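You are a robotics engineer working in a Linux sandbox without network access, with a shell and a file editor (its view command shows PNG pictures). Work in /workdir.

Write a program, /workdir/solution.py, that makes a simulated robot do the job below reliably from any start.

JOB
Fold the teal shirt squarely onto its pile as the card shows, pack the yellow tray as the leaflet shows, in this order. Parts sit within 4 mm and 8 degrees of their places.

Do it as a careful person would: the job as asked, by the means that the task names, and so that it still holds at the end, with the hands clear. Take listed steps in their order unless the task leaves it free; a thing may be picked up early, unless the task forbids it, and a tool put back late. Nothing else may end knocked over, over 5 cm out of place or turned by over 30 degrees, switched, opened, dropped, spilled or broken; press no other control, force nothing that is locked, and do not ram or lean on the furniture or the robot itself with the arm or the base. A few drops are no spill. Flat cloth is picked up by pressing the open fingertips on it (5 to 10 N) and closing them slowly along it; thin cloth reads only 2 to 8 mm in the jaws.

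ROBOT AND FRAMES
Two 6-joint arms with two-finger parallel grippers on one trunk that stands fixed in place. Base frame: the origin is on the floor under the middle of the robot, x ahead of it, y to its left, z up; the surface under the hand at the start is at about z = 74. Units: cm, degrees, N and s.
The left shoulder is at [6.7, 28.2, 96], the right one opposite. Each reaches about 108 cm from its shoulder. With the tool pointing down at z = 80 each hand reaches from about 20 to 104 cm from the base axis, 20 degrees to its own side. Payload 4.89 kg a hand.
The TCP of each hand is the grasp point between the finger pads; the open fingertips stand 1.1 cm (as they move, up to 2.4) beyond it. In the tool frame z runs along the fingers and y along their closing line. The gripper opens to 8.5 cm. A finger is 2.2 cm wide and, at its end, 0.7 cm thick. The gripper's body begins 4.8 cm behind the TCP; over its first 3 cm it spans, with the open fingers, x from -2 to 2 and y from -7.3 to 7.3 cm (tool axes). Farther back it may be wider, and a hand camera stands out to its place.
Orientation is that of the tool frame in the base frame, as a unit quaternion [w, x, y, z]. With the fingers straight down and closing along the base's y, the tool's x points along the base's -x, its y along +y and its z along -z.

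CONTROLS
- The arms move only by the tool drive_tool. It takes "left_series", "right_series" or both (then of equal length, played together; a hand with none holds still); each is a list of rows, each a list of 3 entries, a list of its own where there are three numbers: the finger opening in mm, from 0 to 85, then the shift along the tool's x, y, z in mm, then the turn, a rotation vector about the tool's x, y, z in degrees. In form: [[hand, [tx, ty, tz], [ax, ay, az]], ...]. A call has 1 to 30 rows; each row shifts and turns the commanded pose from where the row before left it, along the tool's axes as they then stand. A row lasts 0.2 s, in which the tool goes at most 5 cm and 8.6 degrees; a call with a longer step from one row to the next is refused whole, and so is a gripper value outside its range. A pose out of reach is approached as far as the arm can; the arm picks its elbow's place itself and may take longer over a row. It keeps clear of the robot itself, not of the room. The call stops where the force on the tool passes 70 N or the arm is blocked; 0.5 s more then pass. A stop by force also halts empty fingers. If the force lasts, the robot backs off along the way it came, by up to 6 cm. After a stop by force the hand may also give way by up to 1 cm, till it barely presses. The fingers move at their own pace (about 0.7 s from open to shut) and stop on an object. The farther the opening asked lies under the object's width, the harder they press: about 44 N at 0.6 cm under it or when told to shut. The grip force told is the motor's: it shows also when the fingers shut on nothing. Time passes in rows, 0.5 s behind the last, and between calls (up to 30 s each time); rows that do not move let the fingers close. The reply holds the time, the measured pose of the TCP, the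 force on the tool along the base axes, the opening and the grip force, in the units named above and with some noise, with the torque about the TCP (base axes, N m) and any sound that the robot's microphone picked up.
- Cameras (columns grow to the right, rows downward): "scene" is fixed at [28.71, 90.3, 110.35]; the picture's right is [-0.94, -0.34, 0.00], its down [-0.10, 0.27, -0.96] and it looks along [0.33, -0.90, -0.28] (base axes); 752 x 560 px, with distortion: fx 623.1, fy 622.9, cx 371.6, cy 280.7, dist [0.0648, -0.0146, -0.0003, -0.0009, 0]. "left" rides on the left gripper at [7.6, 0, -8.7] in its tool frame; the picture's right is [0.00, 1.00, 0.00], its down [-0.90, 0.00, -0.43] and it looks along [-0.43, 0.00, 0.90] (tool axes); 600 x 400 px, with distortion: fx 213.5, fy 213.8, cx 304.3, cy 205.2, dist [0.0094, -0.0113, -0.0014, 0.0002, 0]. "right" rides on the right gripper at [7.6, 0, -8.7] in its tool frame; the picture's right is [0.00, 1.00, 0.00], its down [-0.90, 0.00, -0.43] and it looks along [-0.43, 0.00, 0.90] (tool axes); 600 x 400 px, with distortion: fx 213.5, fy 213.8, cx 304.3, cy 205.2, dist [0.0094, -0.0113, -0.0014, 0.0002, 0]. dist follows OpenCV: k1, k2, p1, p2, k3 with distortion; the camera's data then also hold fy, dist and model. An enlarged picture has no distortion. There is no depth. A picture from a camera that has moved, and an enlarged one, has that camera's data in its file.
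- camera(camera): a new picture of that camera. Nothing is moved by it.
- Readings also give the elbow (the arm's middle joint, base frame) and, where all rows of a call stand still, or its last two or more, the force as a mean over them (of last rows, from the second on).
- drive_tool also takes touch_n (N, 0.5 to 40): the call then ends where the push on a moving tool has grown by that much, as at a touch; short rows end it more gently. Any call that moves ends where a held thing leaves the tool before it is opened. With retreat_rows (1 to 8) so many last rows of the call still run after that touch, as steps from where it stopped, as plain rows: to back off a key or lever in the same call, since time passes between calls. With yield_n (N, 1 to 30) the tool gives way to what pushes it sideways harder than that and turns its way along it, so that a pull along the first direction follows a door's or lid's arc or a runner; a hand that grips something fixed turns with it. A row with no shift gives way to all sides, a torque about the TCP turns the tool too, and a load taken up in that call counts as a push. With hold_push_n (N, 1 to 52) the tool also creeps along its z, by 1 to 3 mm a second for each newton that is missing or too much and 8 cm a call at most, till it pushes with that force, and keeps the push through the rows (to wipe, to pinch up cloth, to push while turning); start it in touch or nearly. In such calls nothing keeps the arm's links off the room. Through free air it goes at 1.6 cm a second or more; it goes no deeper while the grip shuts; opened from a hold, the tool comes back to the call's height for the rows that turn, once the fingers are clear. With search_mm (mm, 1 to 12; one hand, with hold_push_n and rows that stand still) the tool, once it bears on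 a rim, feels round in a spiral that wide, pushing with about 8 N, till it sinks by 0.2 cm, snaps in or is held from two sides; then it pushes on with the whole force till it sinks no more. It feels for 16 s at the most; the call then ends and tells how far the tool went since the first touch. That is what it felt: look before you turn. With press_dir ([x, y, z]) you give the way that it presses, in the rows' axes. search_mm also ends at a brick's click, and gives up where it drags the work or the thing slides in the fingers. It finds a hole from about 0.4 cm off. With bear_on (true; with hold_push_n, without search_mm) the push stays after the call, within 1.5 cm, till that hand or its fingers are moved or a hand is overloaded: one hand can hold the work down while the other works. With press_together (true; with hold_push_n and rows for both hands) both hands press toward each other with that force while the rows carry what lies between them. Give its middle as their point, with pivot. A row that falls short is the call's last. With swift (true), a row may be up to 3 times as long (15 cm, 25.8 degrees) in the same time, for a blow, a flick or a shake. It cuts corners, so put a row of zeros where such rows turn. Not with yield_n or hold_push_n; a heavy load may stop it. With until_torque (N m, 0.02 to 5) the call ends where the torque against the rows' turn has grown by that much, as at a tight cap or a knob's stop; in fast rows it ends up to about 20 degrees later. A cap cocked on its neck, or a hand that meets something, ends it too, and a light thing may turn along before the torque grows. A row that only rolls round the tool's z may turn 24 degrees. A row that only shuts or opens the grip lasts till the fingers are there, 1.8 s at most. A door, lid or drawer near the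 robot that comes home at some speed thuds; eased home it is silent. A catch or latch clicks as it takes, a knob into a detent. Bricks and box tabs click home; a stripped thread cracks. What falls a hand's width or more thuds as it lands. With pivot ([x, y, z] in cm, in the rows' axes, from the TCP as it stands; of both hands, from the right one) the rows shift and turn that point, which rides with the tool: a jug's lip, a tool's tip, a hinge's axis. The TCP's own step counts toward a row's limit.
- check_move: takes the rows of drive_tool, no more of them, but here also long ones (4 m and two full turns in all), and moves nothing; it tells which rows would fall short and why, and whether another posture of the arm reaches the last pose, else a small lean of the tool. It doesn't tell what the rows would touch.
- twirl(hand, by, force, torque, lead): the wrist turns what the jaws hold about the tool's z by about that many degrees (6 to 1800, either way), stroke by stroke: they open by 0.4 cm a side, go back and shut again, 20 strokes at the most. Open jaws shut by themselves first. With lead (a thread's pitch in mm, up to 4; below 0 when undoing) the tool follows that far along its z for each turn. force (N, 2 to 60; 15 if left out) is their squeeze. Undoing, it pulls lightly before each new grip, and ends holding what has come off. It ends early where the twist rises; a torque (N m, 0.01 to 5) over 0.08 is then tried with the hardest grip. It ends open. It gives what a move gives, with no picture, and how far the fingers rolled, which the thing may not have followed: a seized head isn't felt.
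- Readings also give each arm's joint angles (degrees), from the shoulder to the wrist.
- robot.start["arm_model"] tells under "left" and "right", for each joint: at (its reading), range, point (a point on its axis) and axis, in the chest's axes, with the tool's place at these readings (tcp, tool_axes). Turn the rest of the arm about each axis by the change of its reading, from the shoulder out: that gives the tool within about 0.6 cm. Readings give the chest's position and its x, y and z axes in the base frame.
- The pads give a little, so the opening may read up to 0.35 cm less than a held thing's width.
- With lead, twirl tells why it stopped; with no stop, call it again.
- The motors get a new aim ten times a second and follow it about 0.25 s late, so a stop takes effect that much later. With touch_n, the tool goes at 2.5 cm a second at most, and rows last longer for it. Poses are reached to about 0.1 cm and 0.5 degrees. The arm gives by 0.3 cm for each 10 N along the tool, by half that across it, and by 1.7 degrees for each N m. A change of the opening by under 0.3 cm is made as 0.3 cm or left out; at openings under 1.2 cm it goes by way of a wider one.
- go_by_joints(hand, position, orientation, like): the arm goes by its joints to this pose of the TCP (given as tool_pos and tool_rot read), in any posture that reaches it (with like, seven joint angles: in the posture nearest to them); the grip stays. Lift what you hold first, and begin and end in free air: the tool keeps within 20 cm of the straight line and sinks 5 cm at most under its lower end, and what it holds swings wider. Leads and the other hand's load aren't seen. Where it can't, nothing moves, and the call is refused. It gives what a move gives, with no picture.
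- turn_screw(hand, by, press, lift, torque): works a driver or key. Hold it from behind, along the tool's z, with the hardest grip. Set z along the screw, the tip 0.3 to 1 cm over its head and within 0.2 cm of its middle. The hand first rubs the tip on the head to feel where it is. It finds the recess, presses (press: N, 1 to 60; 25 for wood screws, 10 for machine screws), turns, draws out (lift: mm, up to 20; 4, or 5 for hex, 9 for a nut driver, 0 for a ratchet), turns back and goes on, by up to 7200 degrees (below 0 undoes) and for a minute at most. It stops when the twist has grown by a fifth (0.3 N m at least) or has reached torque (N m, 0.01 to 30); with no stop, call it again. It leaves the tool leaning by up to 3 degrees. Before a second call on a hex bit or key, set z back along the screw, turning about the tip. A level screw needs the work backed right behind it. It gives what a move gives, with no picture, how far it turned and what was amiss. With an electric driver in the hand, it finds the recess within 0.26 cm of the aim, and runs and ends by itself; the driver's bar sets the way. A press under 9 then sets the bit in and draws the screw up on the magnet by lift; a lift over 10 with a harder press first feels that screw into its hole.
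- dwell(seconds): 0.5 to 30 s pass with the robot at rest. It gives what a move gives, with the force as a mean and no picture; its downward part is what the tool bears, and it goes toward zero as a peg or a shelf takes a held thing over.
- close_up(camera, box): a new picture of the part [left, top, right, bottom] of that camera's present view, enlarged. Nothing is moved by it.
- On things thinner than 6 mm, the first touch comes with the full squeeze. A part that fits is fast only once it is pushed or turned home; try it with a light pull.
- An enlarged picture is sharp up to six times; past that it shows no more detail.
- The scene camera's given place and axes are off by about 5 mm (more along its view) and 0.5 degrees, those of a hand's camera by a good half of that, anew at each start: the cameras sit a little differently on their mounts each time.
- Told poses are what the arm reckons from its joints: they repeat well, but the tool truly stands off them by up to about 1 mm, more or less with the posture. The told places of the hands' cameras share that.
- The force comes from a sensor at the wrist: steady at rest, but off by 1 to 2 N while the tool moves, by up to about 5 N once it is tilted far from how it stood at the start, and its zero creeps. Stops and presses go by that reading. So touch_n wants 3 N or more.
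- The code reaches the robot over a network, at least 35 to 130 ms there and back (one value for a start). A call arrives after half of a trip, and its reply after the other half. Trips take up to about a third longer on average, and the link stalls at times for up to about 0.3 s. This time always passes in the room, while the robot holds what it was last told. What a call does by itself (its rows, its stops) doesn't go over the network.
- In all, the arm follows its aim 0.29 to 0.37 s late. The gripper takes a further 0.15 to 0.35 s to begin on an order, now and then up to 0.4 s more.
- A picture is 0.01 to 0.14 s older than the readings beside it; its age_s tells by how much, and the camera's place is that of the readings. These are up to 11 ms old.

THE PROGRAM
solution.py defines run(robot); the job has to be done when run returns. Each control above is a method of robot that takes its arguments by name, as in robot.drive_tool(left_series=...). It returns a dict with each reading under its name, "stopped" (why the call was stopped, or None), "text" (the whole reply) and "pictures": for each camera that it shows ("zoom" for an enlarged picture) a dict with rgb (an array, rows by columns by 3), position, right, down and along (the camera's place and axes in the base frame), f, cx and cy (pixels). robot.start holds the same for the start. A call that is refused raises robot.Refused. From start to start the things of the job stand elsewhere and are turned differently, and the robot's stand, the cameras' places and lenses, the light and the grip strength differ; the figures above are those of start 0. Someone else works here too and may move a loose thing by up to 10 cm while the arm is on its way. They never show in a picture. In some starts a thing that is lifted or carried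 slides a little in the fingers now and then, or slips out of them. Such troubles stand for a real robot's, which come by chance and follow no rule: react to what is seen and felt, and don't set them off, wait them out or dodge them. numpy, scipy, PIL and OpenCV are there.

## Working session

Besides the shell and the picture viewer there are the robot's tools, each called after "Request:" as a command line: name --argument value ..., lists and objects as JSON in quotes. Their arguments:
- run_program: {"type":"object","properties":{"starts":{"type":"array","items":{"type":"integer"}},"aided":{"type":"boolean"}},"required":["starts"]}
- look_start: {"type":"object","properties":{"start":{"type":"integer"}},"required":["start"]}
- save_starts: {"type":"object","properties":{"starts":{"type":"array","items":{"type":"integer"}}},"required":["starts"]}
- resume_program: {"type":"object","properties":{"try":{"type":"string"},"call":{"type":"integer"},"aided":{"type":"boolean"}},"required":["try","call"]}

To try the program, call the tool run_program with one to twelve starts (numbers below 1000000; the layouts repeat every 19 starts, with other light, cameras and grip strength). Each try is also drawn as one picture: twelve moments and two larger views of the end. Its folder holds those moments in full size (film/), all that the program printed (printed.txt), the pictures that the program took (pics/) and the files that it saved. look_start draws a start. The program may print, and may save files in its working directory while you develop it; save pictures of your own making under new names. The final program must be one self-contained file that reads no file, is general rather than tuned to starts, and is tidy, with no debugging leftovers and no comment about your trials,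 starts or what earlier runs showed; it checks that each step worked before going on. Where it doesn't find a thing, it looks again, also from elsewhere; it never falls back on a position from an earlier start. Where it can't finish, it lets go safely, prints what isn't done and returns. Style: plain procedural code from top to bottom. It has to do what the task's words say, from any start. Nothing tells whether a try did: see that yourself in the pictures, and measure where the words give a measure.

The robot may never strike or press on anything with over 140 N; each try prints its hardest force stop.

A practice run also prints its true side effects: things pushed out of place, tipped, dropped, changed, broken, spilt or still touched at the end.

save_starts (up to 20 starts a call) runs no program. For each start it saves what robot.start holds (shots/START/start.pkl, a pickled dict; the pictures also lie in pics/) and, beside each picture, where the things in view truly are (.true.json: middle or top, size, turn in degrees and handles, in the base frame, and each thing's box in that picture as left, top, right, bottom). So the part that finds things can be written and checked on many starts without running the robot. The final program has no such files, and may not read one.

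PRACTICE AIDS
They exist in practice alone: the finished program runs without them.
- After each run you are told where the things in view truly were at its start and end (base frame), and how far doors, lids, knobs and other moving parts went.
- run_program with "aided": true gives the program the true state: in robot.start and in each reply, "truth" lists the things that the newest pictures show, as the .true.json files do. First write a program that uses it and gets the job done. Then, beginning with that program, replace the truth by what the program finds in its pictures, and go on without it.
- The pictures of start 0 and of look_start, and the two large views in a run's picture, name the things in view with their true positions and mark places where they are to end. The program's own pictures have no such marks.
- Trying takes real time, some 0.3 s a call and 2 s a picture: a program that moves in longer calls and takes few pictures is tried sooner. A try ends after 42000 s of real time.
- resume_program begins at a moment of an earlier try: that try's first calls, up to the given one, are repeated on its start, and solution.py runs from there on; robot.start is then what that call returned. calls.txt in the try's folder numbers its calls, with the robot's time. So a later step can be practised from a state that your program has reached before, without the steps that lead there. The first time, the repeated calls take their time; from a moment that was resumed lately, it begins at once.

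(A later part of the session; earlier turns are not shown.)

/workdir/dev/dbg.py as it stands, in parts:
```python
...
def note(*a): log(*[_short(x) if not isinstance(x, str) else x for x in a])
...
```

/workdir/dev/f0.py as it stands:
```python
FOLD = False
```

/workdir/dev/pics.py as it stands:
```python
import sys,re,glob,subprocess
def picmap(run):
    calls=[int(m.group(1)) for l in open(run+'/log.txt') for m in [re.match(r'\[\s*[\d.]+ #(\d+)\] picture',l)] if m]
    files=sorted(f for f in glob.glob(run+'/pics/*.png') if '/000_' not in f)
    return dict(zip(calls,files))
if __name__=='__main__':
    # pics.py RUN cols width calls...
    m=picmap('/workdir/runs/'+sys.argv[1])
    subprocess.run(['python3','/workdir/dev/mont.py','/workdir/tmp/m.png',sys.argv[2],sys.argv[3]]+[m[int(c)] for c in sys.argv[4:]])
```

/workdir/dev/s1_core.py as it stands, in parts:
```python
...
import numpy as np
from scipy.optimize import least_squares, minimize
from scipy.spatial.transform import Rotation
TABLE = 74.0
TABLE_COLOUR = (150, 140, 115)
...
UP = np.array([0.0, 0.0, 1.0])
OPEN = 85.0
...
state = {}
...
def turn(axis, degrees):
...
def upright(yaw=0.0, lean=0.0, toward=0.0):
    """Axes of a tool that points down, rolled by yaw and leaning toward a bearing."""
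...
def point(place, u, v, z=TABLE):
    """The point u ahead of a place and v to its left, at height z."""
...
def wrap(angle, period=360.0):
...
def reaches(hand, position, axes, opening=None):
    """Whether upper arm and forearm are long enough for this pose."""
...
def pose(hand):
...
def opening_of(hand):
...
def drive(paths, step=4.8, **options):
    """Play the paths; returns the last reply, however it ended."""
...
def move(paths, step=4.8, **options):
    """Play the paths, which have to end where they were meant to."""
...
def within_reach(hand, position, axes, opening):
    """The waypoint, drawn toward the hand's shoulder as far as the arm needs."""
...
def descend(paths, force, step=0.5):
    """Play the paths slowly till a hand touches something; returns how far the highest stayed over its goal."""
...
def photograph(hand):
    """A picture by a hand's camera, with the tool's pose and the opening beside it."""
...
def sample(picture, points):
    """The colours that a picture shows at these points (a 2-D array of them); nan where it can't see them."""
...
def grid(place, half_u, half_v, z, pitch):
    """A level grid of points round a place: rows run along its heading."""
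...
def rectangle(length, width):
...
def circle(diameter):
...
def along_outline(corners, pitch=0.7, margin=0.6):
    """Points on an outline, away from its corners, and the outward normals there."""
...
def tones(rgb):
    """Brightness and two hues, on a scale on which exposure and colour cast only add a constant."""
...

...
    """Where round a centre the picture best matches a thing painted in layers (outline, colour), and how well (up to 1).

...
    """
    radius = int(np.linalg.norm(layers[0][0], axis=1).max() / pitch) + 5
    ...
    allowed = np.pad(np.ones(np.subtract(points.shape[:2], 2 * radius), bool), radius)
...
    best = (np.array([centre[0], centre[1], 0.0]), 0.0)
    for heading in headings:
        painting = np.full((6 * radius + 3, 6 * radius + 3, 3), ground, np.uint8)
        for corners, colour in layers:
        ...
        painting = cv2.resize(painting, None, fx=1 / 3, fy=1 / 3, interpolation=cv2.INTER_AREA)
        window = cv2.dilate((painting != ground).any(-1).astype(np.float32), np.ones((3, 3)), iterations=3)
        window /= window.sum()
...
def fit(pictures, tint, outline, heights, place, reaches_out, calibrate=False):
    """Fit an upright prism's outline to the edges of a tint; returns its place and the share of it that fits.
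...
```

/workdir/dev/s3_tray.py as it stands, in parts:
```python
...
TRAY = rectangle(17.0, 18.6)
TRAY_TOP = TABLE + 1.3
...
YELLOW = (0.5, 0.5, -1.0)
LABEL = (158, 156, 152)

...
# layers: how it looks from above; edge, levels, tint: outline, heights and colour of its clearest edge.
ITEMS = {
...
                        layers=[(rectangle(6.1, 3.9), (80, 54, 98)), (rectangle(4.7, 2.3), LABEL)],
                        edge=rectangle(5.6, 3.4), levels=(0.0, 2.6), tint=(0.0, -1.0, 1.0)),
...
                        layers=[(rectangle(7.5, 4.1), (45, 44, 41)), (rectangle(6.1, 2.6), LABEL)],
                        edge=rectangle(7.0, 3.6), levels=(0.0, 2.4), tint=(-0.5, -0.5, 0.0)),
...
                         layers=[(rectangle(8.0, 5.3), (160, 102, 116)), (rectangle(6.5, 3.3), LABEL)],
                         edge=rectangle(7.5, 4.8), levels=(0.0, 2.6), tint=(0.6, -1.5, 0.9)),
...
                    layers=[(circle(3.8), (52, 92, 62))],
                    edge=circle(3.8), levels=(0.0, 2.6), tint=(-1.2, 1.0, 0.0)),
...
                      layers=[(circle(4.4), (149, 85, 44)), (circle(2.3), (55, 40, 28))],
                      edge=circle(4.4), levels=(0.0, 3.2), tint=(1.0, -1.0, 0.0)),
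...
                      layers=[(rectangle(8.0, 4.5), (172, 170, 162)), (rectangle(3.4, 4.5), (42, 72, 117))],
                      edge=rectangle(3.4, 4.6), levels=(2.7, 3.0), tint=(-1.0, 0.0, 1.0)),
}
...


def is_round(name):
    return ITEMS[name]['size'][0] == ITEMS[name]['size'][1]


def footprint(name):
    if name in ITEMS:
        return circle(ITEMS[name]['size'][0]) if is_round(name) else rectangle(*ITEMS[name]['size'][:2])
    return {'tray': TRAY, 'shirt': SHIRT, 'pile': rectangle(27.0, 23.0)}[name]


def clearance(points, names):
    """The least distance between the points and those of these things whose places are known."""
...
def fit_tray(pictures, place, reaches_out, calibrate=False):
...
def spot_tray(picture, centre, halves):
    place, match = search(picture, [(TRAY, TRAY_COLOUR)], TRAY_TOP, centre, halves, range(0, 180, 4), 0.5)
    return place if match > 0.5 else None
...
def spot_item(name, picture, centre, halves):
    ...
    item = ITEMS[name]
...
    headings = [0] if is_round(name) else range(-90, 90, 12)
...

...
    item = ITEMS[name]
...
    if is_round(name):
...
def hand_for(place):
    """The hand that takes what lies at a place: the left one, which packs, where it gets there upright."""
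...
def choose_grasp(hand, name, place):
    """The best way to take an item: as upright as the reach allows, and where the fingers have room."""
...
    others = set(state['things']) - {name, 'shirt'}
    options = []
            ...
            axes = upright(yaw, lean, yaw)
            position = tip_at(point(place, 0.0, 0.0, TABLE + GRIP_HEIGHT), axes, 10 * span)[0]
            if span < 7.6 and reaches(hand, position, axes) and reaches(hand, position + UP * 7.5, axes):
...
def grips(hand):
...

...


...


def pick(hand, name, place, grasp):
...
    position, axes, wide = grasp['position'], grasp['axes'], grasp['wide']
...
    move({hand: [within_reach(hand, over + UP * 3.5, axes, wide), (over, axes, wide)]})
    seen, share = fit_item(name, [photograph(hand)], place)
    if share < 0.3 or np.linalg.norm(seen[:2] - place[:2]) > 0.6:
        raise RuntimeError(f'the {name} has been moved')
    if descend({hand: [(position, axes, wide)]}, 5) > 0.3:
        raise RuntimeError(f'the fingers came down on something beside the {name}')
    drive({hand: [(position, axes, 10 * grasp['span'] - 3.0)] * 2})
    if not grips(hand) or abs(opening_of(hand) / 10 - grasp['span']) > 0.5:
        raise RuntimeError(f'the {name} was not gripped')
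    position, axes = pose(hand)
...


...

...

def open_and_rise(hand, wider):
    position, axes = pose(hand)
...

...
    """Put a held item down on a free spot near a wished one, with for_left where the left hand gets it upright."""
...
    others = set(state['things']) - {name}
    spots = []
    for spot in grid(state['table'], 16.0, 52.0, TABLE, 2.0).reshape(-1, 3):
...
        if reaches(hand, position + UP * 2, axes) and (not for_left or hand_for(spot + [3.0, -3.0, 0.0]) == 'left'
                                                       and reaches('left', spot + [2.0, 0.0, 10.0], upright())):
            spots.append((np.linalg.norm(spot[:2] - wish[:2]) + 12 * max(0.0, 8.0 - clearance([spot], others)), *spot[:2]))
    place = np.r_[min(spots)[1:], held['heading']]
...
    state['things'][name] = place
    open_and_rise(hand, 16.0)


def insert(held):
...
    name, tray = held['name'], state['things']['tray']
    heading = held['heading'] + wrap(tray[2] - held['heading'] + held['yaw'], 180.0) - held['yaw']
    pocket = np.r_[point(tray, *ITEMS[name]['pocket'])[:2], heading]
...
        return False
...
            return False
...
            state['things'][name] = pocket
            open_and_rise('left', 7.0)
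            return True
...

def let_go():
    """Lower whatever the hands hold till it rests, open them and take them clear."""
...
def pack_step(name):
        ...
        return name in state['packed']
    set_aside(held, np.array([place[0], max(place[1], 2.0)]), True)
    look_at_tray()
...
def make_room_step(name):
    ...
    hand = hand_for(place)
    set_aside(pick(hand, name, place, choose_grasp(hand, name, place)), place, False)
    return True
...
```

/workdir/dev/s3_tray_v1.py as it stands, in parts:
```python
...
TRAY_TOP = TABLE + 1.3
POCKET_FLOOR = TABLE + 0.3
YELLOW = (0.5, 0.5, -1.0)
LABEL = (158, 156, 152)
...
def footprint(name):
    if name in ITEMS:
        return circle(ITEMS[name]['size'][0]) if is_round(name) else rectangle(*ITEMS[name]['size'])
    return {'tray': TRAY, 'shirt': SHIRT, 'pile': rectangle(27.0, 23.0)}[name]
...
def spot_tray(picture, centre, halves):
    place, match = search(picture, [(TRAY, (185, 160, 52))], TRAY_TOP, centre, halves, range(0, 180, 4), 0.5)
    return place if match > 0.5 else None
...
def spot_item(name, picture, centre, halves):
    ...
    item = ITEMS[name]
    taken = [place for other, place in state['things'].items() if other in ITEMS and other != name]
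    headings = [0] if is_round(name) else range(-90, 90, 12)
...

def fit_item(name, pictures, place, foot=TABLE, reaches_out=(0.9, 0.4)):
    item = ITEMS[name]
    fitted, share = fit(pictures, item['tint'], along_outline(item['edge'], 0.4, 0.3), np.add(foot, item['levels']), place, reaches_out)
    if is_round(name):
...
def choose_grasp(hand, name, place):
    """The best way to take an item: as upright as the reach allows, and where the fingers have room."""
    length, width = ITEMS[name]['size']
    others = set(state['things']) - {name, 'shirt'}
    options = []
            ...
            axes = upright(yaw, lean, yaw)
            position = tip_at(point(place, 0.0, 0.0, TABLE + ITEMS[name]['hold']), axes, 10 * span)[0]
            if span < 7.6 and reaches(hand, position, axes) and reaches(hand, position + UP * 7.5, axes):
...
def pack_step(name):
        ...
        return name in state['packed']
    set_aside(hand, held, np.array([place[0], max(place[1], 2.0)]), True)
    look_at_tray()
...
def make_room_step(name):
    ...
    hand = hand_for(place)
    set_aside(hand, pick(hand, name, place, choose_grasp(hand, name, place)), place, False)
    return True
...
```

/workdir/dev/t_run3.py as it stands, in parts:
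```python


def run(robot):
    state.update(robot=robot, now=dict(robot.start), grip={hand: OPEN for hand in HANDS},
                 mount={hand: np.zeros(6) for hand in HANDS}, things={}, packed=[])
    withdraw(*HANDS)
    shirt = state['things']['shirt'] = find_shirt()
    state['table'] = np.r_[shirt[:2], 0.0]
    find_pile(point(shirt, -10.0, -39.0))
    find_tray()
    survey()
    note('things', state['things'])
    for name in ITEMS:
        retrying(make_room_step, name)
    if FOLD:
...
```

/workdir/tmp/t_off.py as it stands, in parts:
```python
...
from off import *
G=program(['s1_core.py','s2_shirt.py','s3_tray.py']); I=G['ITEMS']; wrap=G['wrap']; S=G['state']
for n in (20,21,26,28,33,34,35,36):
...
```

View /workdir/tmp/m.png

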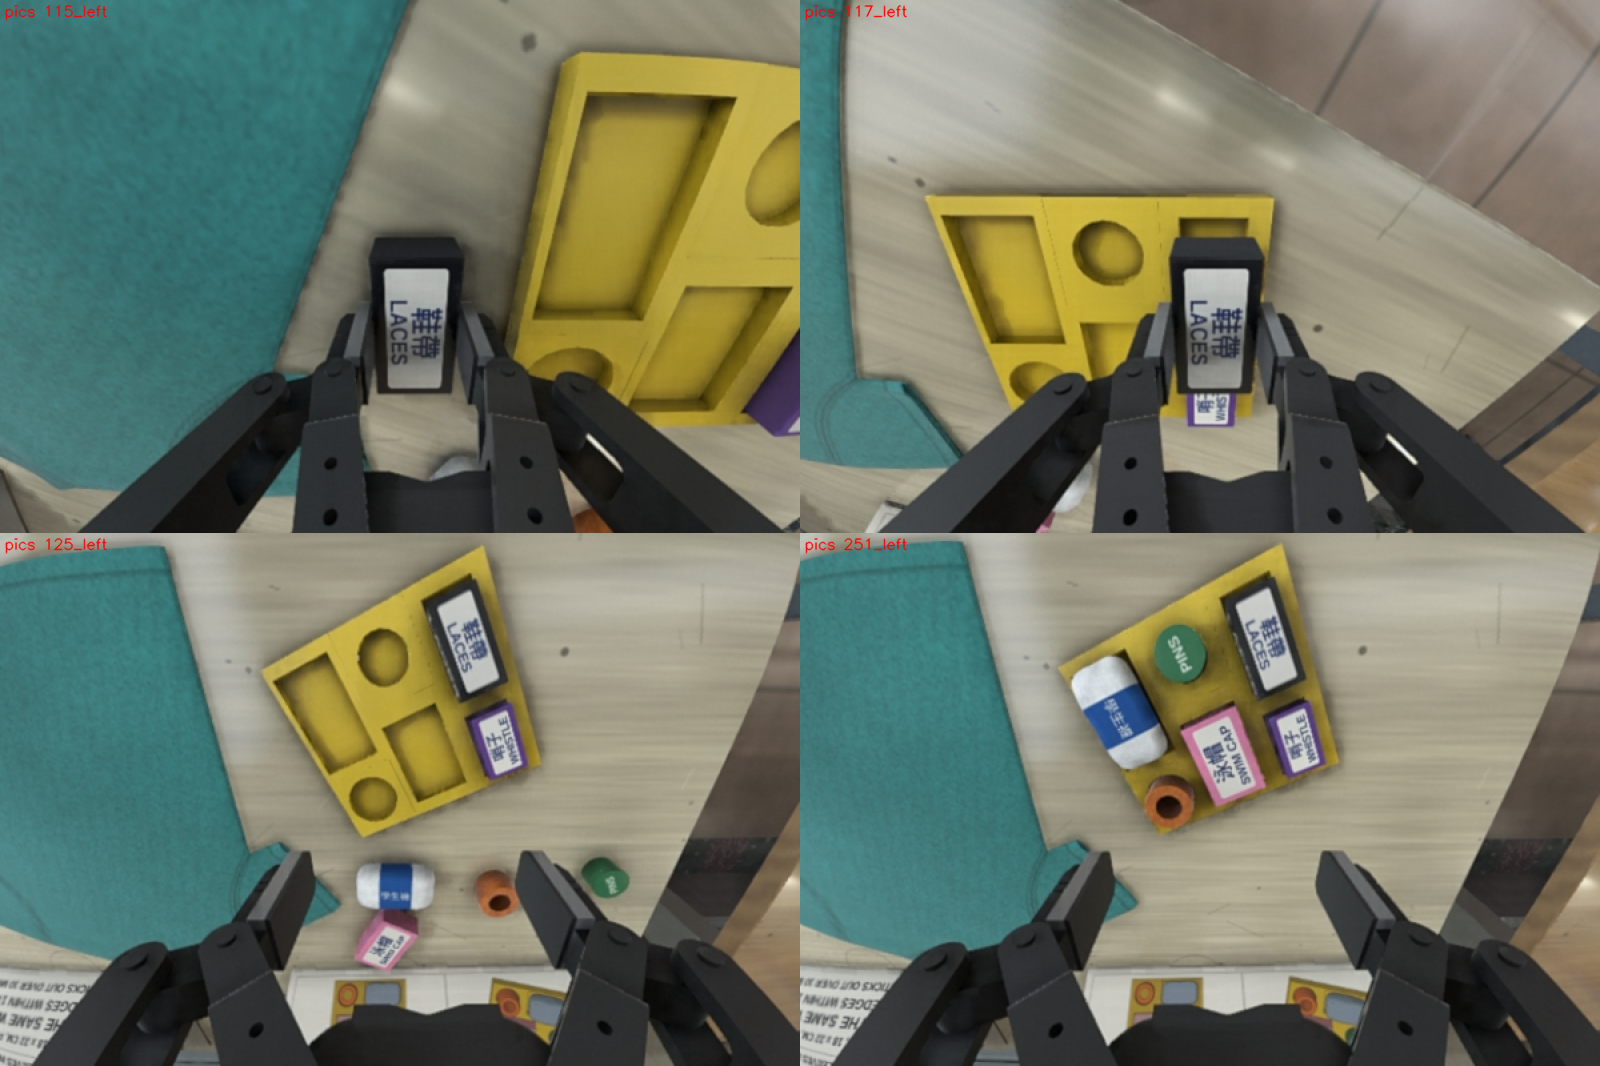

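```bash
cd /workdir/dev; cp s3_tray.py s3_tray_v1.py; python3 - <<'EOF'
import re
s=open('s1_core.py').read()
s=s.replace('''def search(picture, layers, z, centre, halves, headings, pitch, taken=()):
    """Where round a centre the picture best matches a thing painted in layers (outline, colour), and how well (up to 1)."""''',
'''def search(picture, layers, z, centre, halves, headings, pitch, taken=(), ground=TABLE_COLOUR):
    """Where round a centre the picture best matches a thing painted in layers (outline, colour), and how well (up to 1).

    taken lists discs (place, radius) in which the thing can't lie.
    """''')
s=s.replace('''    for place in taken:
        allowed &= np.linalg.norm(points[..., :2] - place[:2], axis=-1) > 3.0''','''    for place, distance in taken:
        allowed &= np.linalg.norm(points[..., :2] - place[:2], axis=-1) > distance''')
s=s.replace("3), TABLE_COLOUR, np.uint8)","3), ground, np.uint8)").replace("(painting != TABLE_COLOUR)","(painting != ground)")
open('s1_core.py','w').write(s)

s=open('s3_tray.py').read()
s=s.replace("POCKET_FLOOR = TABLE + 0.3\n","POCKET_FLOOR = TABLE + 0.4\nTRAY_COLOUR = (185, 160, 52)\n")
s=s.replace("[(TRAY, (185, 160, 52))]","[(TRAY, TRAY_COLOUR)]")
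a=s.index("# In the leaflet's order"); b=s.index("def is_round")
s=s[:a]+'''# In the leaflet's order. pocket: in the tray's frame; face: length and width of the level part of its top;
# layers: how it looks from above; edge, levels, tint: outline, heights and colour of its clearest edge.
ITEMS = {
    'whistle box': dict(size=(5.6, 3.4, 2.6), pocket=(4.6, 6.1), face=(5.2, 2.8),
                        layers=[(rectangle(6.1, 3.9), (80, 54, 98)), (rectangle(4.7, 2.3), LABEL)],
                        edge=rectangle(5.6, 3.4), levels=(0.0, 2.6), tint=(0.0, -1.0, 1.0)),
    'lace packet': dict(size=(7.0, 3.6, 2.4), pocket=(-3.8, 6.1), face=(6.6, 3.0),
                        layers=[(rectangle(7.5, 4.1), (45, 44, 41)), (rectangle(6.1, 2.6), LABEL)],
                        edge=rectangle(7.0, 3.6), levels=(0.0, 2.4), tint=(-0.5, -0.5, 0.0)),
    'swim cap box': dict(size=(7.5, 4.8, 2.6), pocket=(3.4, 0.0), face=(7.0, 4.2),
                         layers=[(rectangle(8.0, 5.3), (160, 102, 116)), (rectangle(6.5, 3.3), LABEL)],
                         edge=rectangle(7.5, 4.8), levels=(0.0, 2.6), tint=(0.6, -1.5, 0.9)),
    'pin tin': dict(size=(3.8, 3.8, 2.6), pocket=(-5.2, 0.0), face=(2.6, 2.2),
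                    layers=[(circle(3.8), (52, 92, 62))],
                    edge=circle(3.8), levels=(0.0, 2.6), tint=(-1.2, 1.0, 0.0)),
    'wristband': dict(size=(4.4, 4.4, 3.2), pocket=(5.2, -6.3), face=(3.0, 3.0),
                      layers=[(circle(4.4), (149, 85, 44)), (circle(2.3), (55, 40, 28))],
                      edge=circle(4.4), levels=(0.0, 3.2), tint=(1.0, -1.0, 0.0)),
    'sock roll': dict(size=(8.2, 4.6, 3.4), pocket=(-3.1, -6.3), face=(5.6, 2.8),
                      layers=[(rectangle(8.0, 4.5), (172, 170, 162)), (rectangle(3.4, 4.5), (42, 72, 117))],
                      edge=rectangle(3.4, 4.6), levels=(2.7, 3.0), tint=(-1.0, 0.0, 1.0)),
}
GRIP_HEIGHT = 1.2


'''+s[b:]
s=s.replace("rectangle(*ITEMS[name]['size'])","rectangle(*ITEMS[name]['size'][:2])")
s=s.replace("taken = [place for other, place in state['things'].items() if other in ITEMS and other != name]",
 "taken = [(place, 3.0 if other in ITEMS else 10.0) for other, place in state['things'].items() if other not in (name, 'tray', 'shirt')]")
s=s.replace("length, width = ITEMS[name]['size']\n","length, width, _ = ITEMS[name]['size']\n")
s=s.replace("TABLE + ITEMS[name]['hold'])","TABLE + GRIP_HEIGHT)")
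a=s.index("def pick("); b=s.index("def open_and_rise")
s=s[:a]+'''def held_pose(held, slide=(0.0, 0.0, 0.0)):
    """Foot and axes of a held item, after a further slide along the tool's x and z and a turn round its y."""
    position, axes = pose(held['hand'])
    pivot = turn([0, 1, 0], slide[2])
    return position + axes @ (pivot @ held['foot'] + [slide[0], 0.0, slide[1]]), axes @ pivot @ held['axes']


def face_of(picture, held, slide=(0.0, 0.0, 0.0)):
    """The pattern that a picture shows where a held item's top would be after a slide."""
    item = ITEMS[held['name']]
    foot, axes = held_pose(held, slide)
    points = grid((0.0, 0.0, 0.0), *np.divide(item['face'], 2), item['size'][2], 0.07) @ axes.T + foot
    pattern = tones(sample(dict(picture, opening=OPEN), points))
    pattern = cv2.GaussianBlur(np.nan_to_num(pattern - np.nanmean(pattern, (0, 1))), (0, 0), 1.2)
    return pattern.ravel() / np.linalg.norm(pattern)


def pick(hand, name, place, grasp):
    """Take an item; returns its foot and axes in the tool's frame and the look of its top."""
    position, axes, wide = grasp['position'], grasp['axes'], grasp['wide']
    over = position + UP * (4.8 - GRIP_HEIGHT)
    move({hand: [within_reach(hand, over + UP * 3.5, axes, wide), (over, axes, wide)]})
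    seen, share = fit_item(name, [photograph(hand)], place)
    if share < 0.3 or np.linalg.norm(seen[:2] - place[:2]) > 0.6:
        raise RuntimeError(f'the {name} has been moved')
    if descend({hand: [(position, axes, wide)]}, 5) > 0.3:
        raise RuntimeError(f'the fingers came down on something beside the {name}')
    drive({hand: [(position, axes, 10 * grasp['span'] - 3.0)] * 2})
    if not grips(hand) or abs(opening_of(hand) / 10 - grasp['span']) > 0.5:
        raise RuntimeError(f'the {name} was not gripped')
    position, axes = pose(hand)
    foot = (point(place, 0.0, 0.0) - position) @ axes * [1.0, 0.0, 1.0]
    held = dict(name=name, hand=hand, foot=foot, axes=axes.T @ turn(UP, place[2]), heading=place[2], yaw=grasp['yaw'])
    return dict(held, face=face_of(photograph(hand), held))


def follow(held):
    """See whether a held item has slid or turned between the fingers, and take that into account; returns the picture."""
    picture = photograph(held['hand'])

    def misses(slide):
        return face_of(picture, held, slide) - held['face']

    slides = [(x, z, angle) for x in np.linspace(-0.9, 0.9, 7) for z in np.linspace(0.0, 0.9, 4) for angle in (-10, 0, 10)]
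    slide = min(slides, key=lambda slide: np.linalg.norm(misses(slide)))
    result = minimize(lambda slide: np.sum(misses(slide) ** 2), slide, method='Nelder-Mead',
                      options=dict(initial_simplex=slide + np.eye(4, 3) * [0.15, 0.15, 4.0], xatol=0.05))
    note('follow', held['name'], result.x, float(result.fun), float(np.sum(misses((0, 0, 0)) ** 2)))
    if not grips(held['hand']) or result.fun > 0.6:
        raise RuntimeError(f'the {held["name"]} slipped out of the fingers')
    if np.sum(misses((0.0, 0.0, 0.0)) ** 2) > 2 * result.fun + 0.03:
        position, axes = pose(held['hand'])
        foot, item_axes = held_pose(held, result.x)
        held.update(foot=(foot - position) @ axes, axes=axes.T @ item_axes)
    return picture


def bringing(held, place, z):
    """The waypoint that has a held item stand upright at a place, with its foot at height z."""
    axes = turn(UP, place[2]) @ held['axes'].T
    return point(place, 0.0, 0.0, z) - axes @ held['foot'], axes, state['grip'][held['hand']]


def bring(held, place, z):
    move({held['hand']: [bringing(held, place, z)]})


def carry(held, place, height):
    """Lift a held item till its foot is so high over the table, and take it to over a place; returns a picture."""
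    hand = held['hand']
    goal = bringing(held, place, TABLE + height)
    position, axes = pose(hand)
    state['things'].pop(held['name'], None)
    move({hand: [(np.r_[position[:2], goal[0][2]], axes, goal[2]), goal]}, 3.6)
    return follow(held)


'''+s[b:]
a=s.index("def set_aside("); b=s.index("def let_go")
s=s[:a]+'''def set_aside(held, wish, for_left):
    """Put a held item down on a free spot near a wished one, with for_left where the left hand gets it upright."""
    name, hand = held['name'], held['hand']
    others = set(state['things']) - {name}
    spots = []
    for spot in grid(state['table'], 16.0, 52.0, TABLE, 2.0).reshape(-1, 3):
        position, axes, _ = bringing(held, (spot[0], spot[1], held['heading']), TABLE + 8.0)
        if reaches(hand, position + UP * 2, axes) and (not for_left or hand_for(spot + [3.0, -3.0, 0.0]) == 'left'
                                                       and reaches('left', spot + [2.0, 0.0, 10.0], upright())):
            spots.append((np.linalg.norm(spot[:2] - wish[:2]) + 12 * max(0.0, 8.0 - clearance([spot], others)), *spot[:2]))
    place = np.r_[min(spots)[1:], held['heading']]
    carry(held, place, 4.8 if hand == 'left' else 7.5)
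    bring(held, place, TABLE + 1.2)
    descend({hand: [bringing(held, place, TABLE - 0.05)]}, 4, 0.25)
    state['things'][name] = place
    open_and_rise(hand, 16.0)


def insert(held):
    """Lower the item that the left hand holds into its pocket, feeling round if it meets the rim; returns whether it is in."""
    name, tray = held['name'], state['things']['tray']
    heading = held['heading'] + wrap(tray[2] - held['heading'] + held['yaw'], 180.0) - held['yaw']
    pocket = np.r_[point(tray, *ITEMS[name]['pocket'])[:2], heading]
    seen, share = fit_tray([carry(held, pocket, 4.6)], tray, (0.6,))
    note('tray', seen - tray, share)
    if share < 0.15:
        return False
    bring(held, pocket, TRAY_TOP + 2.6)
    for u, v in ((0, 0), (1, 0), (-1, 0), (0, 1), (0, -1), (1, 1), (-1, -1), (1, -1), (-1, 1)):
        aim = np.r_[point(pocket, 0.2 * u, 0.2 * v)[:2], heading]
        if descend({'left': [bringing(held, aim, TRAY_TOP + 0.4)]}, 4) > 0.3:
            return False
        descend({'left': [bringing(held, aim, POCKET_FLOOR - 0.05)]}, 4, 0.2)
        follow(held)
        foot, axes = held_pose(held)
        note('seated', float(foot[2] - POCKET_FLOOR), float(np.degrees(np.arccos(min(1, axes[2, 2])))), state['now']['left_force'])
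        if foot[2] < POCKET_FLOOR + 0.28 and axes[2, 2] > np.cos(np.radians(4.0)):
            state['things'][name] = pocket
            open_and_rise('left', 7.0)
            return True
        bring(held, aim, TRAY_TOP + 0.7)
    return False


def sits_in_pocket(name, picture):
    item, tray = ITEMS[name], state['things']['tray']
    pocket = point(tray, *item['pocket'])
    seen, match = search(picture, item['layers'], POCKET_FLOOR + item['levels'][1], pocket, (1.5, 1.5), [tray[2]], 0.15, ground=TRAY_COLOUR)
    note('sits', name, seen[:2] - pocket[:2], match)
    return match > 0.5 and np.linalg.norm(seen[:2] - pocket[:2]) < 0.7


'''+s[b:]
s=s.replace("set_aside(hand, held, np.array","set_aside(held, np.array").replace("set_aside(hand, pick(","set_aside(pick(")
s=s.replace('''def fit_item(name, pictures, place, foot=TABLE, reaches_out=(0.9, 0.4)):
    item = ITEMS[name]
    fitted, share = fit(pictures, item['tint'], along_outline(item['edge'], 0.4, 0.3), np.add(foot, item['levels']), place, reaches_out)''',
'''def fit_item(name, pictures, place):
    item = ITEMS[name]
    fitted, share = fit(pictures, item['tint'], along_outline(item['edge'], 0.4, 0.3), np.add(TABLE, item['levels']), place, (0.9, 0.4))''')
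open('s3_tray.py','w').write(s)
s=open('s1_core.py').read().replace("import least_squares","import least_squares, minimize")
open('s1_core.py','w').write(s)
EOF
sed -i "s/if k != 'axes'/if k not in ('axes', 'face')/" dbg.py
sed -i "s/if control != 'camera' and (extra or reply\['stopped'\]): log('NOTE', control, reply\['stopped'\], extra)/if control != 'camera' and (extra or reply['stopped']): log('NOTE', (reply['stopped'] or '')[:90], [e[:160] for e in extra if e != reply['stopped']])/" dbg.py
./mk.sh s1_core.py s2_shirt.py s3_tray.py t_run3.py f0.py
```

```text
(no output)
```

Request:
run_program --starts '[3,1,7,17]'

```text
start 3: the program ran to its end; ended at 566 s after 393 calls; force stops 0; side effects: none; picture: runs/015_start3/film.png
truly, at the start (base frame, cm): teal sports shirt middle [67.4, 5.0, 74.2], its own corners (two of the hem, then the upper outer ends) [[44.3, -11.7, 74.2], [44.3, 21.6, 74.2], [78.9, 30.2, 74.3], [78.9, -20.2, 74.3]], the middle of its top edge [87.7, 5.0, 74.2], 100% lying open; sports tray middle [56.1, 39.2, 74.6], turned 25.0 degrees; sock roll middle [73.9, 37.7, 75.7], turned 88.0 degrees; wristband middle [75.2, 49.0, 75.6], turned 49.0 degrees; pin tin middle [73.2, 60.9, 75.3], turned -150.0 degrees; swim cap box middle [82.6, 36.4, 75.3], turned 150.0 degrees; lace packet middle [82.6, -42.4, 75.2], turned 26.0 degrees; whistle box middle [83.1, -29.8, 75.3], turned -91.0 degrees; folded sports shirt middle [60.9, -32.5, 77.1], turned -84.0 degrees; folded sports shirt middle [60.9, -31.8, 75.0], turned -87.0 degrees; tray leaflet middle [98.9, 44.3, 87.3], turned -89.0 degrees
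truly, at the end (base frame, cm): teal sports shirt middle [67.4, 5.0, 74.2], its own corners (two of the hem, then the upper outer ends) [[44.3, -11.7, 74.2], [44.3, 21.6, 74.2], [78.9, 30.2, 74.3], [78.9, -20.2, 74.3]], the middle of its top edge [87.7, 5.0, 74.2], 100% lying open; sports tray middle [56.1, 39.1, 74.6], turned 25.0 degrees; sock roll middle [73.9, 37.7, 75.7], turned 88.0 degrees; wristband middle [63.4, 35.6, 76.0], turned 71.0 degrees; pin tin middle [51.3, 37.0, 75.7], turned -152.0 degrees; swim cap box middle [59.2, 40.6, 75.7], turned -155.0 degrees; lace packet middle [50.2, 43.1, 75.6], turned 24.0 degrees; whistle box middle [57.8, 46.6, 75.7], turned -155.0 degrees; folded sports shirt middle [60.9, -32.5, 77.1], turned -84.0 degrees; folded sports shirt middle [60.9, -31.8, 75.0], turned -87.0 degrees
EXC RuntimeError('wristband: the wristband was not found')

start 1: the program ran to its end; ended at 265 s after 163 calls; force stops 0; side effects: none; picture: runs/015_start1/film.png
truly, at the start (base frame, cm): teal sports shirt middle [77.4, -10.0, 74.2], its own corners (two of the hem, then the upper outer ends) [[54.2, -26.7, 74.2], [54.3, 6.6, 74.2], [88.9, 15.2, 74.3], [88.9, -35.3, 74.3]], the middle of its top edge [97.7, -10.0, 74.2], 100% lying open; sports tray middle [60.8, 18.5, 74.6], turned 177.0 degrees; sock roll middle [78.6, 25.8, 75.7], turned 139.0 degrees; wristband middle [93.9, 32.2, 75.6], turned 142.0 degrees; pin tin middle [93.0, 18.5, 75.3], turned 49.0 degrees; swim cap box middle [72.1, 36.7, 75.3], turned -55.0 degrees; lace packet middle [86.5, -55.6, 75.2], turned -51.0 degrees; whistle box middle [89.7, -39.7, 75.3], turned 68.0 degrees; folded sports shirt middle [67.0, -51.0, 77.1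], turned -94.0 degrees; folded sports shirt middle [66.8, -51.0, 75.0], turned -97.0 degrees
truly, at the end (base frame, cm): teal sports shirt middle [77.4, -10.0, 74.2], its own corners (two of the hem, then the upper outer ends) [[54.2, -26.7, 74.2], [54.3, 6.6, 74.2], [88.9, 15.2, 74.3], [88.9, -35.3, 74.3]], the middle of its top edge [97.7, -10.0, 74.2], 100% lying open; sports tray middle [60.8, 18.5, 74.6], turned 177.0 degrees; sock roll middle [78.6, 25.8, 75.7], turned 139.0 degrees; wristband middle [93.9, 32.2, 75.6], turned 142.0 degrees; pin tin middle [93.0, 18.5, 75.3], turned 49.0 degrees; swim cap box middle [72.1, 36.7, 75.3], turned -55.0 degrees; lace packet middle [86.5, -55.6, 75.2], turned -51.0 degrees; whistle box middle [57.0, 15.6, 76.6], turned -3.0 degrees; folded sports shirt middle [67.0, -51.0, 77.1], turned -94.0 degrees; folded sports shirt middle [66.8, -51.0, 75.0], turned -97.0 degrees
EXC RuntimeError('whistle box: the whistle box has been moved')

start 7: the program ran to its end; ended at 385 s after 240 calls; force stops 0; side effects: none; picture: runs/015_start7/film.png
truly, at the start (base frame, cm): teal sports shirt middle [67.4, -10.0, 74.2], its own corners (two of the hem, then the upper outer ends) [[44.2, -26.7, 74.2], [44.3, 6.6, 74.2], [78.9, 15.2, 74.3], [78.9, -35.3, 74.3]], the middle of its top edge [87.7, -10.0, 74.2], 100% lying open; sports tray middle [52.3, 28.9, 74.6], turned -99.0 degrees; sock roll middle [71.3, 17.6, 75.7], turned 0.0 degrees; wristband middle [60.5, 44.2, 75.6], turned 51.0 degrees; pin tin middle [81.8, 23.7, 75.3], turned -10.0 degrees; swim cap box middle [77.0, 36.5, 75.3], turned 3.0 degrees; lace packet middle [77.6, -40.5, 75.2], turned 148.0 degrees; whistle box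 middle [77.5, -59.8, 75.3], turned 43.0 degrees; folded sports shirt middle [56.3, -50.5, 77.1], turned -95.0 degrees; folding card middle [100.4, -24.0, 87.3], turned -90.0 degrees; folded sports shirt middle [56.1, -50.6, 75.0], turned -98.0 degrees
truly, at the end (base frame, cm): teal sports shirt middle [67.4, -10.0, 74.2], its own corners (two of the hem, then the upper outer ends) [[44.2, -26.7, 74.2], [44.3, 6.6, 74.2], [78.9, 15.2, 74.3], [78.9, -35.3, 74.3]], the middle of its top edge [87.7, -10.0, 74.2], 100% lying open; sports tray middle [52.3, 28.9, 74.6], turned -99.0 degrees; sock roll middle [69.3, 19.8, 75.7], turned 1.0 degrees; wristband middle [60.5, 44.2, 75.6], turned 51.0 degrees; pin tin middle [81.8, 23.7, 75.3], turned -10.0 degrees; swim cap box middle [77.0, 36.5, 75.3], turned 3.0 degrees; lace packet middle [79.2, -44.1, 75.2], turned 149.0 degrees; whistle box middle [57.6, 23.3, 75.7], turned 81.0 degrees; folded sports shirt middle [56.3, -50.5, 77.1], turned -95.0 degrees; folded sports shirt middle [56.1, -50.6, 75.0], turned -98.0 degrees
EXC RuntimeError('whistle box: the whistle box was not found')

start 17: the program ran to its end; ended at 594 s after 396 calls; force stops 0; side effects: none; picture: runs/015_start17/film.png
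truly, at the start (base frame, cm): teal sports shirt middle [79.7, -9.3, 74.2], its own corners (two of the hem, then the upper outer ends) [[57.0, -26.5, 74.2], [56.2, 6.8, 74.2], [90.5, 16.2, 74.3], [91.8, -34.3, 74.3]], the middle of its top edge [100.0, -8.8, 74.2], 100% lying open; sports tray middle [68.3, 40.0, 74.6], turned 147.0 degrees; sock roll middle [77.5, 14.1, 75.7], turned -70.0 degrees; wristband middle [88.2, 47.0, 75.6], turned -159.0 degrees; pin tin middle [87.0, 36.9, 75.3], turned -91.0 degrees; swim cap box middle [93.1, 23.7, 75.3], turned -61.0 degrees; lace packet middle [103.9, -57.3, 75.2], turned 37.0 degrees; whistle box middle [98.3, -43.3, 75.3], turned -121.0 degrees; folded sports shirt middle [71.6, -52.3, 77.1], turned -82.0 degrees; folded sports shirt middle [71.6, -51.4, 75.0], turned -84.0 degrees
truly, at the end (base frame, cm): teal sports shirt middle [79.7, -9.3, 74.2], its own corners (two of the hem, then the upper outer ends) [[57.0, -26.5, 74.2], [56.2, 6.8, 74.2], [90.5, 16.2, 74.3], [91.8, -34.3, 74.3]], the middle of its top edge [100.0, -8.8, 74.2], 100% lying open; sports tray middle [68.2, 39.9, 74.6], turned 147.0 degrees; sock roll middle [77.5, 14.1, 75.7], turned -70.0 degrees; wristband middle [67.2, 48.1, 76.0], turned 168.0 degrees; pin tin middle [72.6, 37.2, 75.7], turned -29.0 degrees; swim cap box middle [65.2, 41.7, 75.7], turned -33.0 degrees; lace packet middle [68.1, 32.8, 75.6], turned -33.0 degrees; whistle box middle [61.1, 37.3, 75.7], turned 147.0 degrees; tray leaflet middle [113.3, 25.8, 87.3], turned -88.0 degrees; folded sports shirt middle [71.6, -52.3, 77.1], turned -82.0 degrees; folded sports shirt middle [71.6, -51.4, 75.0], turned -84.0 degrees
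EXC RuntimeError('wristband: the wristband was not found')
```

```bash
cd /workdir; for s in 3 1 7 17; do echo == $s; grep -E "follow|seated|sits|trouble|\] tray|left the tool" runs/015_start$s/log.txt | cut -c1-120 | head -36; done
```

```text
== 3
[  81.3 #52] follow whistle box [ 0.04  0.05 -0.07] 0.03 0.09
[ 105.4 #67] follow whistle box [ 0.14 -0.27  2.45] 0.15 0.17
[ 105.4 #67] tray [-0.03  0.06  0.15] 0.45
[ 110.1 #71] follow whistle box [ 0.16 -0.29  2.49] 0.16 0.18
[ 110.1 #71] seated -0.00 0.38 (-1.00, -0.10, 2.90)
[ 114.2 #74] sits whistle box [-0.15 -0.3 ] 0.86
[ 130.2 #84] follow lace packet [-0.03 -0.03  1.18] 0.15 0.17
[ 151.2 #99] follow lace packet [ 0.01  0.03 -0.69] 0.01 0.02
[ 151.2 #99] tray [ 0.02  0.04 -0.18] 0.42
[ 156.4 #103] follow lace packet [ 0.01  0.05 -0.33] 0.01 0.03
[ 156.4 #103] seated 0.01 0.26 (-0.70, -1.00, 1.50)
[ 160.5 #106] sits lace packet [0.15 0.  ] 0.90
[ 172.7 #115] follow swim cap box [ 0.12 -0.15  0.56] 0.15 0.16
[ 172.7 #115] tray [ 0.06  0.07 -0.04] 0.38
[ 177.8 #119] follow swim cap box [ 0.05 -0.05  0.14] 0.14 0.14
[ 177.8 #119] seated -0.00 0.09 (-0.40, 0.50, 1.70)
[ 182.1 #122] sits swim cap box [-0.15  0.  ] 0.88
[ 192.5 #131] follow pin tin [ 0.39 -0.51  1.39] 0.15 0.18
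[ 192.5 #131] tray [0.18 0.05 0.05] 0.37
[ 197.2 #135] follow pin tin [ 0.29 -0.4   1.45] 0.12 0.14
[ 197.2 #135] seated -0.02 0.26 (-0.50, 0.30, 1.20)
[ 201.3 #138] sits pin tin [0. 0.] 0.94
[ 211.3 #147] follow wristband [ 0.27 -0.13  7.4 ] 0.48 0.93
[ 211.3 #147] tray [ 0.15 -0.05 -0.05] 0.36
[ 216.8 #151] follow wristband [-0.14  0.48 -3.22] 0.15 0.53
[ 216.8 #151] seated -0.21 3.69 (-0.50, 0.50, 1.60)
[ 221.4 #154] sits wristband [-0.75  0.3 ] 0.42
[ 271.3 #188] trouble the wristband was not found
[ 337.1 #233] trouble the wristband was not found
[ 388.8 #268] trouble the wristband was not found
[ 452.1 #313] trouble the wristband was not found
[ 503.6 #348] trouble the wristband was not found
[ 566.0 #393] trouble the wristband was not found
== 1
[  68.4 #43] trouble the whistle box was not gripped
[  80.6 #50] trouble the whistle box was not gripped
[  94.0 #60] follow whistle box [0.04 0.05 0.46] 0.01 0.07
[ 121.5 #75] trouble the whistle box was not gripped
[ 138.8 #85] follow whistle box [-0.04  0.05  0.1 ] 0.02 0.02
[ 161.4 #100] follow whistle box [ 0.05 -0.02  0.41] 0.04 0.06
[ 161.4 #100] trouble the whistle box slipped out of the fingers
[ 233.7 #145] trouble the whistle box was not found
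[ 249.6 #152] trouble the whistle box was not gripped
[ 257.1 #157] trouble the whistle box has been moved
[ 262.4 #162] trouble the whistle box has been moved
== 7
[  68.7 #46] follow lace packet [ 0.04 -0.   -0.08] 0.01 0.02
[  70.5 #48] NOTE stopped in row 1 (right hand): the held thing left the tool; the commanded pose is now the []
[  85.2 #56] trouble the sock roll was not gripped
[  95.5 #66] follow sock roll [ 0.18 -0.25  1.74] 0.01 0.03
[ 119.9 #81] follow whistle box [ 0.02 -0.05  0.67] 0.09 0.09
[ 139.2 #93] trouble the whistle box was not gripped
[ 151.2 #100] trouble the whistle box was not gripped
[ 163.8 #110] follow whistle box [-0.02  0.06 -0.33] 0.05 0.06
[ 163.8 #110] tray [-0.02  0.22  0.81] 0.43
[ 168.7 #114] follow whistle box [ 0.04 -0.02 -0.24] 0.06 0.06
[ 168.7 #114] trouble the whistle box slipped out of the fingers
[ 244.1 #160] trouble the whistle box was not found
[ 309.6 #195] trouble the whistle box was not found
[ 385.2 #240] trouble the whistle box was not found
== 17
[  80.6 #52] follow whistle box [ 0.12 -0.14  1.06] 0.06 0.10
[ 103.8 #67] follow whistle box [-0.   -0.01 -0.28] 0.05 0.05
[ 103.8 #67] tray [-0.02 -0.12 -0.23] 0.41
[ 109.2 #71] follow whistle box [ 0.08 -0.08  0.31] 0.05 0.05
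[ 109.2 #71] seated 0.00 0.23 (-0.10, 0.10, 0.50)
[ 113.6 #74] sits whistle box [0.15 0.  ] 0.85
[ 121.5 #79] trouble the lace packet has been moved
[ 139.3 #91] follow lace packet [ 0.    0.07 -0.33] 0.13 0.16
[ 164.6 #106] follow lace packet [-0.04  0.02  0.52] 0.13 0.13
[ 164.6 #106] tray [ 0.05 -0.06 -0.04] 0.61
[ 169.6 #110] follow lace packet [-0.05  0.04  0.52] 0.13 0.14
[ 169.6 #110] seated 0.01 0.42 (0.40, -0.40, 0.20)
[ 174.1 #113] sits lace packet [-0.3  0.3] 0.87
[ 187.4 #122] follow swim cap box [-0.02 -0.02  0.11] 0.03 0.04
[ 187.4 #122] tray [ 0.05 -0.09  0.25] 0.41
[ 192.4 #126] follow swim cap box [-0.01 -0.03  0.73] 0.04 0.05
[ 192.4 #126] seated 0.03 0.03 (-0.20, 0.10, -0.10)
[ 197.0 #129] sits swim cap box [0. 0.] 0.91
[ 206.8 #138] follow pin tin [ 0.19 -0.05 -6.07] 0.15 0.17
[ 206.8 #138] tray [0.04 0.04 0.07] 0.48
[ 211.8 #142] follow pin tin [ 0.25 -0.15 -7.01] 0.15 0.16
[ 211.8 #142] seated -0.02 0.04 (0.00, 0.00, 0.50)
[ 216.8 #145] sits pin tin [-0.15  0.  ] 0.94
[ 226.8 #154] follow wristband [ 0.56 -0.74 10.18] 0.71 0.75
[ 226.8 #154] trouble the wristband slipped out of the fingers
[ 296.4 #201] trouble the wristband was not found
[ 354.8 #236] trouble the wristband was not found
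[ 417.8 #281] trouble the wristband was not found
[ 472.8 #316] trouble the wristband was not found
[ 537.6 #361] trouble the wristband was not found
[ 594.0 #396] trouble the wristband was not found
```

```bash
cd /workdir; grep -E "picture|pick|follow" runs/015_start3/log.txt | grep -B2 -A3 "follow wristband" | cut -c1-100; grep -B12 -A3 "not gripped" runs/015_start1/log.txt | cut -c1-220 | head -50
```

```text
[ 208.3 #145] < pick {name: wristband, hand: left, foot: [ 0.04 -0.    3.49], heading: 0.00, yaw: 0.
[ 211.3 #147] picture {'camera': 'left'}
[ 211.3 #147] follow wristband [ 0.27 -0.13  7.4 ] 0.48 0.93
[ 216.8 #151] picture {'camera': 'left'}
[ 216.8 #151] follow wristband [-0.14  0.48 -3.22] 0.15 0.53
[ 221.4 #154] picture {'camera': 'left'}
[ 222.9 #156] picture {'camera': 'left'}
[ 224.9 #158] picture {'camera': 'left'}
[  36.1 #26] picture {'camera': 'left'}
[  37.9 #28] picture {'camera': 'left'}
[  40.0 #30] picture {'camera': 'left'}
[  45.9 #33] picture {'camera': 'right'}
[  49.0 #35] picture {'camera': 'right'}
[  51.6 #37] picture {'camera': 'right'}
[  51.6 #37] < survey None open 85.1 85.1 cpu 5.8
[  51.6 #37] things {shirt: [77.35 -9.96  0.01], pile: [ 66.41 -50.75  -4.49], tray: [ 60.64  18.44 177.29], sock roll: [ 78.15  25.54 -42.  ], wristband: [93.45 32.14  0.  ], swim cap box: [ 71.85  36.64 -54.  ], pin ti
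[  60.6 #39] picture {'camera': 'right'}
[  60.6 #39] < locate [ 89.74 -39.61  68.02] open 85.1 85.1 cpu 0.1
[  60.6 #39] < choose_grasp {cost: 2.27, position: [ 89.74 -39.61  77.55], yaw: 68.02, span: 3.40, fit_to_pack: True, wide: 54.00} open 85.1 85.1 cpu 0.0
[  64.3 #41] picture {'camera': 'right'}
[  68.4 #43] trouble the whistle box was not gripped
[  73.6 #46] picture {'camera': 'right'}
[  73.6 #46] < locate [ 89.85 -39.62  68.01] open 85.1 85.1 cpu 0.1
[  73.6 #46] < choose_grasp {cost: 2.27, position: [ 89.85 -39.62  77.55], yaw: 68.01, span: 3.40, fit_to_pack: True, wide: 54.00} open 85.1 85.1 cpu 0.0
[  76.5 #48] picture {'camera': 'right'}
[  80.6 #50] trouble the whistle box was not gripped
[  85.8 #53] picture {'camera': 'right'}
[  85.8 #53] < locate [ 89.96 -39.66  68.22] open 85.1 85.1 cpu 0.1
[  85.8 #53] < choose_grasp {cost: 2.27, position: [ 89.96 -39.66  77.55], yaw: 68.22, span: 3.40, fit_to_pack: True, wide: 54.00} open 85.1 85.1 cpu 0.0
--
[  92.1 #58] < pick {name: whistle box, hand: right, foot: [-0.03  0.    3.47], heading: 68.22, yaw: 68.22} open 85.1 33.6 cpu 0.0
[  92.1 #58] > set_aside ({name: whistle box, hand: right, foot: [-0.03  0.    3.47], heading: 68.22, yaw: 68.22}, [ 89.96 -39.66  68.22], False)
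[  94.0 #60] picture {'camera': 'right'}
[  94.0 #60] follow whistle box [0.04 0.05 0.46] 0.01 0.07
[  99.6 #63] < set_aside None open 85.1 50.4 cpu 0.2
[ 106.4 #66] picture {'camera': 'left'}
[ 106.4 #66] < locate [93.05 18.38 45.24] open 85.1 85.1 cpu 0.0
[ 109.5 #68] picture {'camera': 'left'}
[ 114.5 #71] picture {'camera': 'right'}
[ 114.5 #71] < locate [ 93.46 -41.97  68.  ] open 85.1 85.1 cpu 0.1
[ 114.5 #71] < choose_grasp {cost: 2.27, position: [ 93.46 -41.97  77.55], yaw: 68.00, span: 3.40, fit_to_pack: True, wide: 54.00} open 85.1 85.1 cpu 0.0
[ 117.4 #73] picture {'camera': 'right'}
[ 121.5 #75] trouble the whistle box was not gripped
[ 126.8 #78] picture {'camera': 'right'}
[ 126.8 #78] < locate [ 93.54 -41.94  68.03] open 85.1 85.1 cpu 0.1
[ 126.8 #78] < choose_grasp {cost: 2.27, position: [ 93.54 -41.94  77.55], yaw: 68.03, span: 3.40, fit_to_pack: True, wide: 54.00} open 85.1 85.1 cpu 0.0
--
[ 218.3 #134] picture {'camera': 'left'}
[ 220.9 #136] picture {'camera': 'left'}
[ 224.0 #138] picture {'camera': 'left'}
[ 229.8 #141] picture {'camera': 'right'}
[ 232.0 #143] picture {'camera': 'right'}
[ 233.7 #145] picture {'camera': 'right'}
[ 233.7 #145] < survey None open 85.1 85.1 cpu 5.3
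[ 233.7 #145] trouble the whistle box was not found
[ 244.0 #148] picture {'camera': 'left'}
[ 244.0 #148] < locate [57.05 15.58 -3.14] open 85.1 85.1 cpu 0.1
[ 244.0 #148] < choose_grasp {cost: 338.34, position: [57.05 15.58 77.55], yaw: -3.14, span: 3.40, fit_to_pack: True, wide: 41.00} open 85.1 85.1 cpu 0.0
```

```bash
cd /workdir; python3 - <<'EOF'
import sys; sys.path.insert(0,'dev')
from pics import picmap
import cv2, numpy as np
ims=[]
for run,calls in (('015_start3',(145,147,151)),('015_start17',(152,154)),('015_start3',(65,67))):
    m=picmap('runs/'+run)
    for c in calls:
        ims.append(cv2.resize(cv2.imread(m[c])[150:330,210:400],None,fx=2,fy=2))
ims.append(ims[0]*0)
cv2.imwrite('tmp/m.png',np.vstack([np.hstack(ims[:4]),np.hstack(ims[4:])]))
EOF
```

```text
(no output)
```

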